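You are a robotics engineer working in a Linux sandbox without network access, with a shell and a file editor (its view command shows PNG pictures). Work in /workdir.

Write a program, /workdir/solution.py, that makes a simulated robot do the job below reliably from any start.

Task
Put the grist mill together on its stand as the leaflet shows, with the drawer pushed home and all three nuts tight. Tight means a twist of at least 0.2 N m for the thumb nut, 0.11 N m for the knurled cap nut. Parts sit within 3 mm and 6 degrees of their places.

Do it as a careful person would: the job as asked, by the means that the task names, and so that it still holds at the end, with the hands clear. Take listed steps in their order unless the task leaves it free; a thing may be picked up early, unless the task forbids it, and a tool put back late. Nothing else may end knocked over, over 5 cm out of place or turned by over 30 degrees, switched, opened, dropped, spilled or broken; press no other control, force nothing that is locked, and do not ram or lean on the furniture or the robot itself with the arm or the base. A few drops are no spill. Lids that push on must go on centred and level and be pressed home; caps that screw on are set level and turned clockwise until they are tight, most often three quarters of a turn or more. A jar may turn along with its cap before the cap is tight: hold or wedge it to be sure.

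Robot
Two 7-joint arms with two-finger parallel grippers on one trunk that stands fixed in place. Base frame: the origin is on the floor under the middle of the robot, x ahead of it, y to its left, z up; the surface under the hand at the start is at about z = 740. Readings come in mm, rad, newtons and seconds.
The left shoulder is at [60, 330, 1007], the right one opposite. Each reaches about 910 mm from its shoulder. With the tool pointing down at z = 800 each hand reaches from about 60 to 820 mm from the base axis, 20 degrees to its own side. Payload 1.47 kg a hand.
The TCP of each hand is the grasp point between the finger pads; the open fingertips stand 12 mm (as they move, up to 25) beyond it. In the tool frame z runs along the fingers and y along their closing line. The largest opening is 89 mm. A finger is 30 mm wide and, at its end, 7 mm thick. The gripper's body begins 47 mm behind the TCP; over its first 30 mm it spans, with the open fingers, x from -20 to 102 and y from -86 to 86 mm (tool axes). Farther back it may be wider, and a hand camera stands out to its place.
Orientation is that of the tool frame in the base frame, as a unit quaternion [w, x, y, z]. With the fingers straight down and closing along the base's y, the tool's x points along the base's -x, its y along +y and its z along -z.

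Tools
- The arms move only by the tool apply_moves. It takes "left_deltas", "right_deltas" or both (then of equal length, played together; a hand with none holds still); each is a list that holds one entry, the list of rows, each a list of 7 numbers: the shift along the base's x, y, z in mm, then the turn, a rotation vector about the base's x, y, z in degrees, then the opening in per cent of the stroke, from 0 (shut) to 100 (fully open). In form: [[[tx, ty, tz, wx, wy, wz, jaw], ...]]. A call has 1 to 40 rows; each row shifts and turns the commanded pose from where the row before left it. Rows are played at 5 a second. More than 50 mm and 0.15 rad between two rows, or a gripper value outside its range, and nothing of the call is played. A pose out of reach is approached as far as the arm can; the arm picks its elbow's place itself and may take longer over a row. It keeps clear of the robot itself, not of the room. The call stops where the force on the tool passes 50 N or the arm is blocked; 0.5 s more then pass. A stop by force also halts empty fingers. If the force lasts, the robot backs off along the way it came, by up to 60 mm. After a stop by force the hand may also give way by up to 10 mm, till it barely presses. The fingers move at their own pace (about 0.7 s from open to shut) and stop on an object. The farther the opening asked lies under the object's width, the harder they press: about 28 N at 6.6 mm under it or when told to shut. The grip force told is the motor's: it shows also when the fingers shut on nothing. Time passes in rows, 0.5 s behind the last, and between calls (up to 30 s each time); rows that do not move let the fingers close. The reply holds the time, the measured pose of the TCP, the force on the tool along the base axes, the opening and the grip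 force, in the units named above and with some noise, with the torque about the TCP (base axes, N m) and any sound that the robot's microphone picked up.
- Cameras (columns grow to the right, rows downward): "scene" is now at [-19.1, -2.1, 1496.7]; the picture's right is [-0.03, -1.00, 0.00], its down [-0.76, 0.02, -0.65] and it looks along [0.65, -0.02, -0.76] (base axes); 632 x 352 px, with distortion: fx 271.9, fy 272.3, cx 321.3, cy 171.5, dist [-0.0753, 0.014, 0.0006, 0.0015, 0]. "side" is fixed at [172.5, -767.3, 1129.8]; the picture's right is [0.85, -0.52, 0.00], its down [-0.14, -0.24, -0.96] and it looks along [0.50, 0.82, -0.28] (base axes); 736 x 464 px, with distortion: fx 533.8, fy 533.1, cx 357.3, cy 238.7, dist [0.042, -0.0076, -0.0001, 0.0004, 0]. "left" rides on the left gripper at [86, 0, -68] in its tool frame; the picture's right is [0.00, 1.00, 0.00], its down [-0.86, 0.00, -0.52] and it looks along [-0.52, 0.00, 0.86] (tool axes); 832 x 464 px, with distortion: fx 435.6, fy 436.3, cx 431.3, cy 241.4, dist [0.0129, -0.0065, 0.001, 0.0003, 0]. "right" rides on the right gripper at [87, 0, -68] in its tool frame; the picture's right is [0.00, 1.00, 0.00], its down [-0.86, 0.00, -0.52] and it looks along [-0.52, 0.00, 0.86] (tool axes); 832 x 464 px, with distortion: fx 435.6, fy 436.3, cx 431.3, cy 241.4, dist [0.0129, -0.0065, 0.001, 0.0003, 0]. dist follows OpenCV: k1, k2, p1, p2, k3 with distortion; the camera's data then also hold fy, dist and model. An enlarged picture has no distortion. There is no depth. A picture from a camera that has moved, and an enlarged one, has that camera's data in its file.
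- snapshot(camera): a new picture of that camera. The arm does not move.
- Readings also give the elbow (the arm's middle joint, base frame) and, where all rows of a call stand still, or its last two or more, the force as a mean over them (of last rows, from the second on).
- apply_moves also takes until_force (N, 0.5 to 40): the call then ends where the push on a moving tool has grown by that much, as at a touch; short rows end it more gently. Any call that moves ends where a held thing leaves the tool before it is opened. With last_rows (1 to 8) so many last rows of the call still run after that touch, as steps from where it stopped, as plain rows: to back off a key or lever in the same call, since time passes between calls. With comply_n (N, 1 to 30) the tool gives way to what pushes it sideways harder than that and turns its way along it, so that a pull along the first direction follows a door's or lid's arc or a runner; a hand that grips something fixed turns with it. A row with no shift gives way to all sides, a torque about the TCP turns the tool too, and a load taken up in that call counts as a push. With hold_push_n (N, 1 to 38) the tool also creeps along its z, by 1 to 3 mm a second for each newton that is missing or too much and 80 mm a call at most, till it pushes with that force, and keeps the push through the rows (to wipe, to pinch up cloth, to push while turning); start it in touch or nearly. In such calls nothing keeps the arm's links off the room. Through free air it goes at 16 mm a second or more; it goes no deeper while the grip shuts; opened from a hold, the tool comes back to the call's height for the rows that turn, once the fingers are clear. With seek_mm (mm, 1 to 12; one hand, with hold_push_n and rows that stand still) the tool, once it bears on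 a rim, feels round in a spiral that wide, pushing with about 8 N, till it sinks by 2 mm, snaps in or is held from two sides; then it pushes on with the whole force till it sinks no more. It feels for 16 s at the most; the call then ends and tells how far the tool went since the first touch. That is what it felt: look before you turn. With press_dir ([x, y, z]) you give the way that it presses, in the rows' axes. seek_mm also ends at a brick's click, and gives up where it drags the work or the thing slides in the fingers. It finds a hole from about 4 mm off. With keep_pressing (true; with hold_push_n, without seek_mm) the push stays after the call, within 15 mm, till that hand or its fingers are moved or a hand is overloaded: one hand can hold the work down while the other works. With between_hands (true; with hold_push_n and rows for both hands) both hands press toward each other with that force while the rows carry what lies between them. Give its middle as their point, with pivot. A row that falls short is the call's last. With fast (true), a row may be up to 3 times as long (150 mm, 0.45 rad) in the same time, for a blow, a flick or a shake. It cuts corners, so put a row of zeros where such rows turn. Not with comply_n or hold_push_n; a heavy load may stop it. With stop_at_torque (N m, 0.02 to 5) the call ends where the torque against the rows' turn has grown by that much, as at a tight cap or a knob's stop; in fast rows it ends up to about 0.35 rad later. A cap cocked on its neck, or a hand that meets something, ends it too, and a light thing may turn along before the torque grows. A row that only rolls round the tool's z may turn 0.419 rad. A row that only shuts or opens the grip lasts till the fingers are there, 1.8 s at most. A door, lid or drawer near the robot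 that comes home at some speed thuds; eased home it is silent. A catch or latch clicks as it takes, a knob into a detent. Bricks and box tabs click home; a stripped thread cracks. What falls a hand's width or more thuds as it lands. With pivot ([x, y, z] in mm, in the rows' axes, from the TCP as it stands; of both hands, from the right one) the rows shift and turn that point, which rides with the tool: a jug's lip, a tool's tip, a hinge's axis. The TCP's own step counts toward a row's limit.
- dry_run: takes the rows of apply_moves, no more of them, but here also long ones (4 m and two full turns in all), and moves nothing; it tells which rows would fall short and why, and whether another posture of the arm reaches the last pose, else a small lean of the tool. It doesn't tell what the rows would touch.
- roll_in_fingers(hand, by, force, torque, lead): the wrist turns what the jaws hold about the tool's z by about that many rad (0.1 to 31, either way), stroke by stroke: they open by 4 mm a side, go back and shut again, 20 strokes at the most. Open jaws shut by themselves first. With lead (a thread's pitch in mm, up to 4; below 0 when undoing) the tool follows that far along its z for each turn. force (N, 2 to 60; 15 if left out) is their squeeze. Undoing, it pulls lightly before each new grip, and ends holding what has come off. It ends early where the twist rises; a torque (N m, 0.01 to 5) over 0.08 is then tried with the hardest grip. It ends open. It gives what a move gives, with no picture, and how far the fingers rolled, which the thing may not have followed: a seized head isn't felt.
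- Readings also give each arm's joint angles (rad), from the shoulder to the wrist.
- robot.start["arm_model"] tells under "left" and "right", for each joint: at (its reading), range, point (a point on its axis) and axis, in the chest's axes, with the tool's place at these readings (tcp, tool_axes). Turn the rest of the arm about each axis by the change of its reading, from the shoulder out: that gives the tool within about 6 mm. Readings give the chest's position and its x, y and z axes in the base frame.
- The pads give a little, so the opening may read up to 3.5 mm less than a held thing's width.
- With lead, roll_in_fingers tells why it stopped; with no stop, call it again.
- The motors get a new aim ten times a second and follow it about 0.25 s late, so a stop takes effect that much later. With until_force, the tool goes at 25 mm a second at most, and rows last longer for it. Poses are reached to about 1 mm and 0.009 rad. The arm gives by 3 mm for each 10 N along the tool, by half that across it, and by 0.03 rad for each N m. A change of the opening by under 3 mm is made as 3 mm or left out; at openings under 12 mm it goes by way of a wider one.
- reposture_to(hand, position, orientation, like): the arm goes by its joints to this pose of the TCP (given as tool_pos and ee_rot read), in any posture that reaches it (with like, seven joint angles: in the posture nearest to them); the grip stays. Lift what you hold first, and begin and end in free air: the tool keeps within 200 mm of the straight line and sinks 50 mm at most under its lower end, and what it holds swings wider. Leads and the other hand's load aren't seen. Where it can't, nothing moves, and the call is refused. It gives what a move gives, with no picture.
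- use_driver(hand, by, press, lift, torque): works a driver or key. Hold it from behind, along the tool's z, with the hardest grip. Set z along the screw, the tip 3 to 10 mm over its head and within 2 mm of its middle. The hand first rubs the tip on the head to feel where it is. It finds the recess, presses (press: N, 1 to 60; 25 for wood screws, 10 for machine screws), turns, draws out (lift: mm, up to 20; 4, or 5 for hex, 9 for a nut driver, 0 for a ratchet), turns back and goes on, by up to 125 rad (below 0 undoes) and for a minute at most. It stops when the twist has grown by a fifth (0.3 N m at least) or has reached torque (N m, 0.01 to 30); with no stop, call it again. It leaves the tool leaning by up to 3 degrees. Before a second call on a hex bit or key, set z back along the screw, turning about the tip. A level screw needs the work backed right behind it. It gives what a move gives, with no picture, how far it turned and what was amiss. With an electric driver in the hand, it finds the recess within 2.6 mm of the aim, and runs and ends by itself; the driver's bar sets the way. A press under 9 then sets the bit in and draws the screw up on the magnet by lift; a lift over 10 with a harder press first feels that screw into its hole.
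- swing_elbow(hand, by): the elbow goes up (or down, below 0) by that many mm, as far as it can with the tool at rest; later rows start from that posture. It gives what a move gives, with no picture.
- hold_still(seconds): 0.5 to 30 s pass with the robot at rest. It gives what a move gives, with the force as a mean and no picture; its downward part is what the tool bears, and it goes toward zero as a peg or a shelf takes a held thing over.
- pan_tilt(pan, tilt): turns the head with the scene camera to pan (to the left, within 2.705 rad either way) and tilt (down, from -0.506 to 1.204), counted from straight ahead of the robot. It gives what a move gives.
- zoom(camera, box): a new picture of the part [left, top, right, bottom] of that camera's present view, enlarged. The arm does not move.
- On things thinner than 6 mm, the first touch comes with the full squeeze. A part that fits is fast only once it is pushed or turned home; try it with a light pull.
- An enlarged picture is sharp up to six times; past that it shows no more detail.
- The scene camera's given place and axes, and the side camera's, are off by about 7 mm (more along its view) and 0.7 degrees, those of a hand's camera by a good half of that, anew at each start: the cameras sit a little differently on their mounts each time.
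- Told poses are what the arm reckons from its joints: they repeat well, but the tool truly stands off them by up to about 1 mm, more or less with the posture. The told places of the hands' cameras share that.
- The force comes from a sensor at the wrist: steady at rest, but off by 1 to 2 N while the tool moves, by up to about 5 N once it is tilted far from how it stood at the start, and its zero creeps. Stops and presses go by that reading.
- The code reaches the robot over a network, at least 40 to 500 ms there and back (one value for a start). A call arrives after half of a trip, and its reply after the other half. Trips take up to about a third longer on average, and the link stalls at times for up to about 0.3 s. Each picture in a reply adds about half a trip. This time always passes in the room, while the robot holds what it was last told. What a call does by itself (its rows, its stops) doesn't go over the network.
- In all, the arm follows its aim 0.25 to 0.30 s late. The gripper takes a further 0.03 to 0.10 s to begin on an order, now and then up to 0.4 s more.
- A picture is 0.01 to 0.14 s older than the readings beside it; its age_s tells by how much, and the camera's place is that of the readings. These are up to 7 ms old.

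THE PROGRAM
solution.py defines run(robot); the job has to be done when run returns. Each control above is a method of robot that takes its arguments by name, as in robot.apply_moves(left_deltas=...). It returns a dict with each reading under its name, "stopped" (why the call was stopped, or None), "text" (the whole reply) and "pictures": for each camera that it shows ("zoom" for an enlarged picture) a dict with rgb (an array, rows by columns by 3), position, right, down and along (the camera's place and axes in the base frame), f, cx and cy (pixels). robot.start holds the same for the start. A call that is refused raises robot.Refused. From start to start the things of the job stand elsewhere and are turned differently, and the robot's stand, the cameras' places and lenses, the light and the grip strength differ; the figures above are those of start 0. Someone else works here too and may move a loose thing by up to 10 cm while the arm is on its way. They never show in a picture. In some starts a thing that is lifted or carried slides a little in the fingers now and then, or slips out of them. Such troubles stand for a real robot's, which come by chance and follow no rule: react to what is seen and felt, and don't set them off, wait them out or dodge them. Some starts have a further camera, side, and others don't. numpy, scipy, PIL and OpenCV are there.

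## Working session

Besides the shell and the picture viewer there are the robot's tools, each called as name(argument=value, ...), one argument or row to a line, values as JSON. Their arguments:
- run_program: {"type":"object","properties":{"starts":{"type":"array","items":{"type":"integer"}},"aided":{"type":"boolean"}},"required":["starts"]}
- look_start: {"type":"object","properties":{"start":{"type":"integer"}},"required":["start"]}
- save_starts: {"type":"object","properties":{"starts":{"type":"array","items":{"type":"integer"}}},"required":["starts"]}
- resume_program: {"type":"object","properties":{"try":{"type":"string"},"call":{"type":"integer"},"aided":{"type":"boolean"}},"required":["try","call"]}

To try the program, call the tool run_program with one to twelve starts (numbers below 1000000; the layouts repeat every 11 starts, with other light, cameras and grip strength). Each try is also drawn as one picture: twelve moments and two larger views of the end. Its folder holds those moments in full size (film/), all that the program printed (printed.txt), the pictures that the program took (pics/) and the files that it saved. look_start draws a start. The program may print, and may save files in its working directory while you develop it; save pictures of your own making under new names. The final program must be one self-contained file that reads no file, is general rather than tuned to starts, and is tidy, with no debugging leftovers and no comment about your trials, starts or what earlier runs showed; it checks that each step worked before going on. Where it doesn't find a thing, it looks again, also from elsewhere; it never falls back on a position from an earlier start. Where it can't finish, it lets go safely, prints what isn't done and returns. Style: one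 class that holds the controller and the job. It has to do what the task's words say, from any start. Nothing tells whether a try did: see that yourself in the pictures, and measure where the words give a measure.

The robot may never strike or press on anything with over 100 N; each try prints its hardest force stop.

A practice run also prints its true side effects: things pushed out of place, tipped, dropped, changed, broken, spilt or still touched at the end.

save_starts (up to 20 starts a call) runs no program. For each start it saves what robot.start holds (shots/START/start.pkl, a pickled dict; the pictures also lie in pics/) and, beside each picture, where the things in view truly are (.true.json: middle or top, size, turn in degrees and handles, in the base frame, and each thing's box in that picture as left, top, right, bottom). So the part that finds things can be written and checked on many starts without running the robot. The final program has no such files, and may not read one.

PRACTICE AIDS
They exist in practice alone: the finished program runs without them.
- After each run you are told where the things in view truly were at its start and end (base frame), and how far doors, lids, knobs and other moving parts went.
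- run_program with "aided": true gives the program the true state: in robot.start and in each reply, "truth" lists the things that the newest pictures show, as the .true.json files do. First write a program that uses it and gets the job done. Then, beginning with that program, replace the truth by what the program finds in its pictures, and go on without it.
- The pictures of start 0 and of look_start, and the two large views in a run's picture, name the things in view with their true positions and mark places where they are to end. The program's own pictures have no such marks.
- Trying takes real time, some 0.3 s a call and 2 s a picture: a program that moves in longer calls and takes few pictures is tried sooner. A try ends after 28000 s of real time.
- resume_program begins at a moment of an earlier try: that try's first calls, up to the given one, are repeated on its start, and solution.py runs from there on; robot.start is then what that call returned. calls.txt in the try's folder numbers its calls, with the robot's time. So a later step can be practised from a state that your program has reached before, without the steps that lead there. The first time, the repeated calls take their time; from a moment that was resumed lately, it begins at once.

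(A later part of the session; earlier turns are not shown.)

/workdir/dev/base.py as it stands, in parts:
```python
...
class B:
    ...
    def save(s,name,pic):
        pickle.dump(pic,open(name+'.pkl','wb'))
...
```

View /workdir/runs/041_start107/film.png

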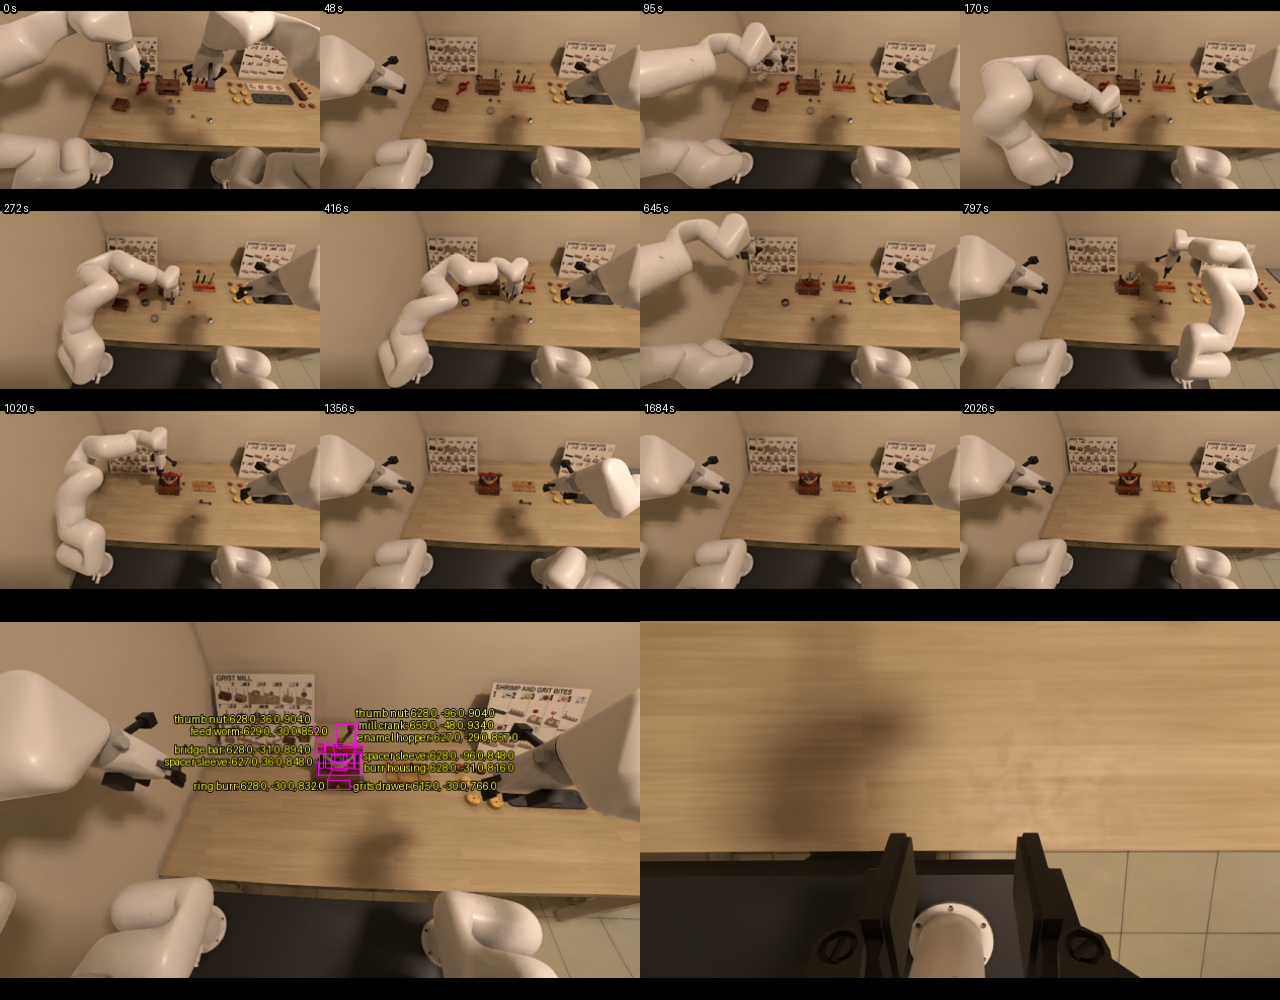

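```bash
cd /workdir; python3 - <<'E'
import glob, os, numpy as np, cv2
from PIL import Image
ims=[]
for s in range(107,117):
    fs=sorted(glob.glob(f'runs/041_start{s}/pics/*_zoom.png'), key=lambda f:int(os.path.basename(f).split('_')[0]))
    f=fs[-1]
    im=np.array(Image.open(f).convert('RGB')).astype(float); im=(255*np.clip(im/np.percentile(im,99),0,1)**.7).astype(np.uint8)
    im=cv2.resize(im,(520,290),interpolation=cv2.INTER_AREA); cv2.putText(im,f"{s} {os.path.basename(f)}",(4,14),0,.5,(255,0,0),1); ims.append(im)
while len(ims)%3: ims.append(np.zeros_like(ims[0]))
Image.fromarray(np.vstack([np.hstack(ims[i:i+3]) for i in range(0,len(ims),3)])).save('v/ends041.png')
E
for s in 107 108 111 113 114; do echo == $s; cat runs/041_start$s/printed.txt; done; for s in $(seq 107 116); do echo -n "$s: "; grep -ci "thud" runs/041_start$s/calls.txt; done; tail -3 runs/041_start107/calls.txt | cut -c1-300
```

```text
== 107
The left thumb nut holds a twist of 0.36 N m.
The right thumb nut holds a twist of 0.34 N m.
fit the upper bush: the part slipped out of the fingers
fit the cap nut: the part slipped out of the fingers
The cap nut holds a twist of 0.30 N m.
The mill is put together.
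== 108
fit the hopper: something is in the way of the fingers
The left thumb nut holds a twist of 0.38 N m.
The right thumb nut holds a twist of 0.31 N m.
The cap nut holds a twist of 0.27 N m.
The mill is put together.
== 111
fit the drawer: the fingers have missed the part
The left thumb nut holds a twist of 0.36 N m.
The right thumb nut holds a twist of 0.31 N m.
The cap nut holds a twist of 0.23 N m.
The mill is put together.
== 113
fit the sieve ring: the part slipped out of the fingers
fit the sieve ring: the fingers have missed the part
fit the sieve ring: the part slipped out of the fingers
fit the left sleeve: the part slipped out of the fingers
The left thumb nut holds a twist of 0.36 N m.
The right thumb nut holds a twist of 0.34 N m.
The cap nut holds a twist of 0.25 N m.
The mill is put together.
== 114
fit the bridge bar: the part slipped out of the fingers
The left thumb nut holds a twist of 0.34 N m.
The right thumb nut holds a twist of 0.34 N m.
The cap nut holds a twist of 0.22 N m.
The mill is put together.
107: 0
108: 0
109: 0
110: 0
111: 0
112: 0
113: 0
114: 0
115: 0
116: 0
1054 2022.5 s apply_moves
1055 2023.5 s apply_moves
1056 2025.8 s reposture_to
```

View /workdir/v/ends041.png

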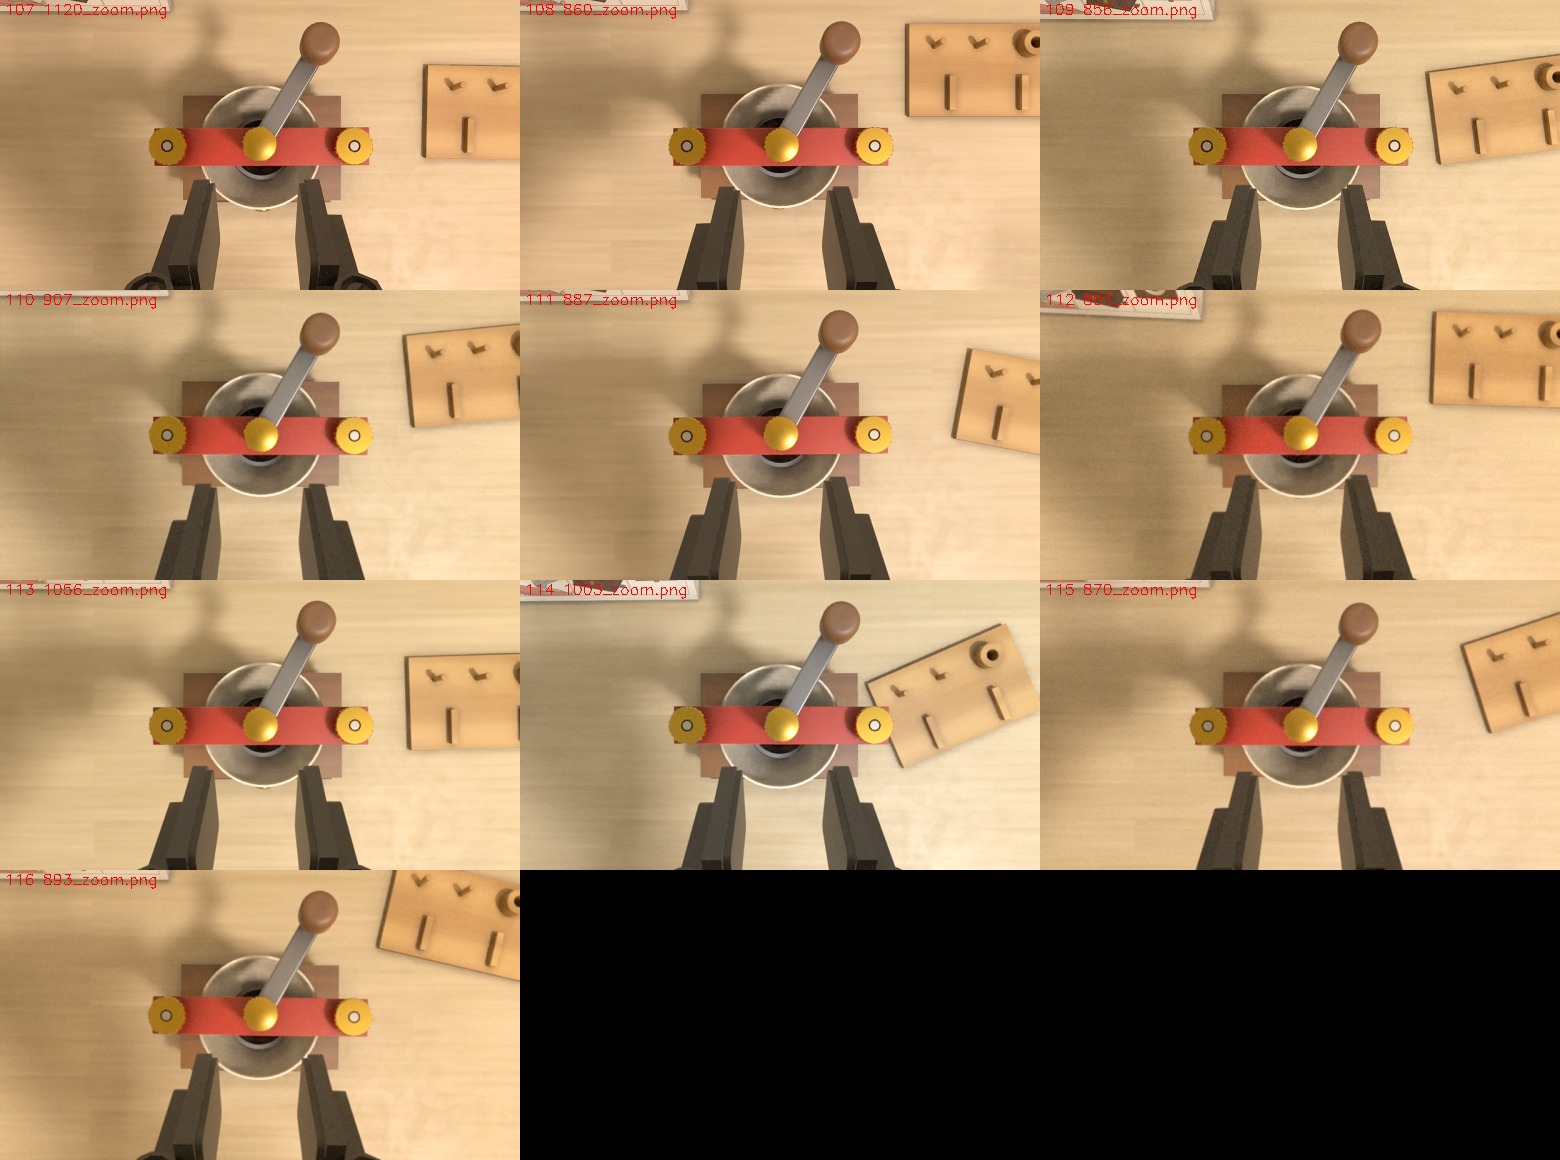

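```bash
cd /workdir; grep -n -A6 -E "^(HOPPER|HOUSING|RING) " src/c_models.py; grep -n -A24 "^LEAFLET" src/c_models.py; echo; echo "--- tidy checks"; cmp solution.py runs/041_start116/solution.py && echo "solution.py is the file that was tried"; grep -nE "open\(|pickle|truth|np\.load|imread|imwrite|\.save\(|time\.sleep|TODO|debug|trial" solution.py; echo "--- imports/classes"; grep -nE "^(import|from|class) " solution.py; echo "--- prints"; grep -n "print(" solution.py; echo "--- comments"; grep -nE "^\s*#" solution.py | cut -c1-170; sed -n 1,16p solution.py; tail -5 solution.py
```

```text
71:HOUSING = shape(
72-    [tube(0, 35.9, 33.3, 28.7), tube(19, 23, 33, 22.9)] + [block(s * 31, s * 79.6, -12, 12, 0, 7) for s in BOTH],
73-    [circle(radius, 35.9, count=22, arc=(start + 13, start + 167)) for radius in (33.3, 28.7) for start in (90, 270)]
74-    + [circle(22.9, 23), circle(33.3, 0), circle(28.7, 0)] + [circle(4.2, 7, s * STUD, 0, 16) for s in BOTH]
75-    + [lines([(s * 33, 12, z), (s * 79.6, 12, z), (s * 79.6, -12, z), (s * 33, -12, z)]) for s in BOTH for z in (0, 7)],
76-    [(33.3, 8, 26)], tint=WARM, period=180, rests=tilts(180) + [spin([0, s * 16, 0]) @ spin([90, 0, 0]) for s in BOTH],
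77-    grips=grips(66.6, 9, 20, ALL_YAWS) + grips(24, 0.7, 3.5, (0, 180), [(58, 0)], fits=False)
--
80:RING = shape(
81-    [tube(0, 22, 28.45, (19, 24.9))] + [block(-5.4, 5.4, s * 27, s * 33, 5.9, 12.2) for s in BOTH],
82-    [circle(28.45, 22), circle(24.9, 22), circle(28.45, 0), circle(20.5, 0)]
83-    + [lines([(-5.4, s * 28, z), (-5.4, s * 33, z), (5.4, s * 33, z), (5.4, s * 28, z)], 6)
84-       for s in BOTH for z in (5.9, 12.2)],
85-    [(28.45, 0, 22)], tint=COOL, period=180, rests=tilts(180, 90), grips=grips(56.9, 13.3, 17.5, ALL_YAWS))
86-
87:HOPPER = shape(
88-    [tube(0, 10, 32, 29.15), tube(10, 36, (32, 49), (29.15, 47.4)), tube(36, 47, 49, 47.4)],
89-    [circle(49, 47, count=48), circle(47.4, 47, count=48), circle(32, 0), circle(29.15, 0), circle(49, 36)],
90-    [(49, 36, 47), (32, 0, 10), ((32, 49), 10, 36)], tint=COOL, period=0, rests=tilts(180, 90, 65),
91-    grips=grips(4, 38, 42.5, (0, 180), [(0, 47)]) + grips(64, 0.7, 2, fits=False))
92-
93-SLEEVE = shape(
156:LEAFLET = [
157-    step("drawer", DRAWER, upright(-4, 0, -52), 45),
158-    step("sieve ring", SIEVE, upright(0, 0, 0), 8),
159-    step("lower bush", BUSH, upright(0, 0, 0), 11, stop=2.5, press=5),
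160-    step("spindle", SPINDLE, upright(0, 0, 1), 40),
161-    step("cone burr", CONE, upright(0, 0, 20), 117),
162-    step("feed worm", WORM, upright(0, 0, 42), 95),
163-    step("burr housing", HOUSING, upright(0, 0, 0, 90), 137),
164-    step("ring burr", RING, upright(0, 0, 23, 90), 113),
165-    step("hopper", HOPPER, upright(0, 0, 36), 101),
166-    step("left sleeve", SLEEVE, upright(0, STUD, 8), 105, stop=16, press=0),
167-    step("right sleeve", SLEEVE, upright(0, -STUD, 8), 105, stop=16, press=0),
168-    step("bridge bar", BAR, upright(0, 0, 92, 90), 45),
169-    step("left thumb nut", NUT, upright(0, STUD, 100), 13, stop=7.5, pitch=1.25, torque=0.2),
170-    step("right thumb nut", NUT, upright(0, -STUD, 100), 13, stop=7.5, pitch=1.25, torque=0.2),
171-    step("upper bush", BUSH, upright(0, 0, 92), 45),
172-    step("crank", CRANK, upright(0, 0, 117, CRANK_YAW), 20),
173-    step("cap nut", CAP, upright(0, 0, 127), 10, stop=6.3, pitch=1.0, torque=0.11),
174-]
175-ROTOR = (SPINDLE, CONE, WORM, CRANK)
176-LANKY = (SPINDLE, SLEEVE)

--- tidy checks
solution.py is the file that was tried
874:        trial = np.flatnonzero(least + abs(swivel) + 0.5 < costs)
875:        if not len(trial):
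877:        high, reached = postures(arm, shift(z=lift) @ flat[trial], swivel)
878:        low, also = solve(arm, flat[trial], high, 12)
879:        trial, high, low = (values[reached & also] for values in (trial, high, low))
880:        if len(trial):
882:            total = least[trial] + np.maximum(posture_cost(high), posture_cost(low)) + abs(swivel) + clearance_cost((gap - 8) / 2)
883:            better = total < costs[trial]
884:            costs[trial[better]], joints[trial[better]] = total[better], high[better]
--- imports/classes
7:import contextlib
8:import functools
9:import itertools
10:import math
12:import cv2
13:import numpy as np
14:from scipy.optimize import milp
15:from scipy.spatial.transform import Rotation
21:class Trouble(Exception):
25:class NoWay(Trouble):
29:class Record:
1103:class Mill:
--- prints
1843:        print(f"The {step.name} holds a twist of {max(twists):.2f} N m.")
1961:                print(f"{name}: {trouble}")
1983:            print(trouble)
1985:        print("Not done: " + ", ".join(name for name, _ in pending) + "." if pending else "The mill is put together.")
--- comments
36:# ---------------------------------------------------------------- poses (4 x 4, mm, degrees)
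108:# ---------------------------------------------------------------- arm kinematics
178:# ---------------------------------------------------------------- solids and outlines
310:# ---------------------------------------------------------------- the parts, each with its origin under its axis
433:# The room as it lies round the stand: the side wall, the leaning leaflet and the next bench's things.
440:# The rack that the long parts come on, and their places on it.
486:# ---------------------------------------------------------------- fitting models to pictures
662:# ---------------------------------------------------------------- the hand's shape and the room it needs
888:# ---------------------------------------------------------------- finding things in pictures from above
1084:# ---------------------------------------------------------------- the robot and the job
1091:# Groups of camera slants (about x, about y) for close views: from the front, from either side, and then from anywhere.
1094:# The offsets (x, y, turn) at which a part is tried that sticks on a hexagon.
1118:        # Till the stand shows where the side wall is, the wall is taken to be right beside the left elbow.
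1127:    # ------------------------------------------------------------ readings and motion
1285:    # ------------------------------------------------------------ planning
1324:    # ------------------------------------------------------------ looking
1526:    # ------------------------------------------------------------ handling
1704:    # ------------------------------------------------------------ the drawer
1744:    # ------------------------------------------------------------ parts that go on from above
1789:    # ------------------------------------------------------------ the nuts
1903:    # ------------------------------------------------------------ the job
"""Puts the grist mill together on its stand.

The hand cameras are gauged on the stand, and the parts are found by fitting their edge models to the pictures. Each
part is then carried to its seat in the leaflet's order and checked there by sight; the nuts are tightened by the
twist measured at the wrist. After any trouble the table is surveyed afresh and the step is tried again.
"""
import contextlib
import functools
import itertools
import math

import cv2
import numpy as np
from scipy.optimize import milp
from scipy.spatial.transform import Rotation

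        print("Not done: " + ", ".join(name for name, _ in pending) + "." if pending else "The mill is put together.")


def run(robot):
    Mill(robot).assemble()
```

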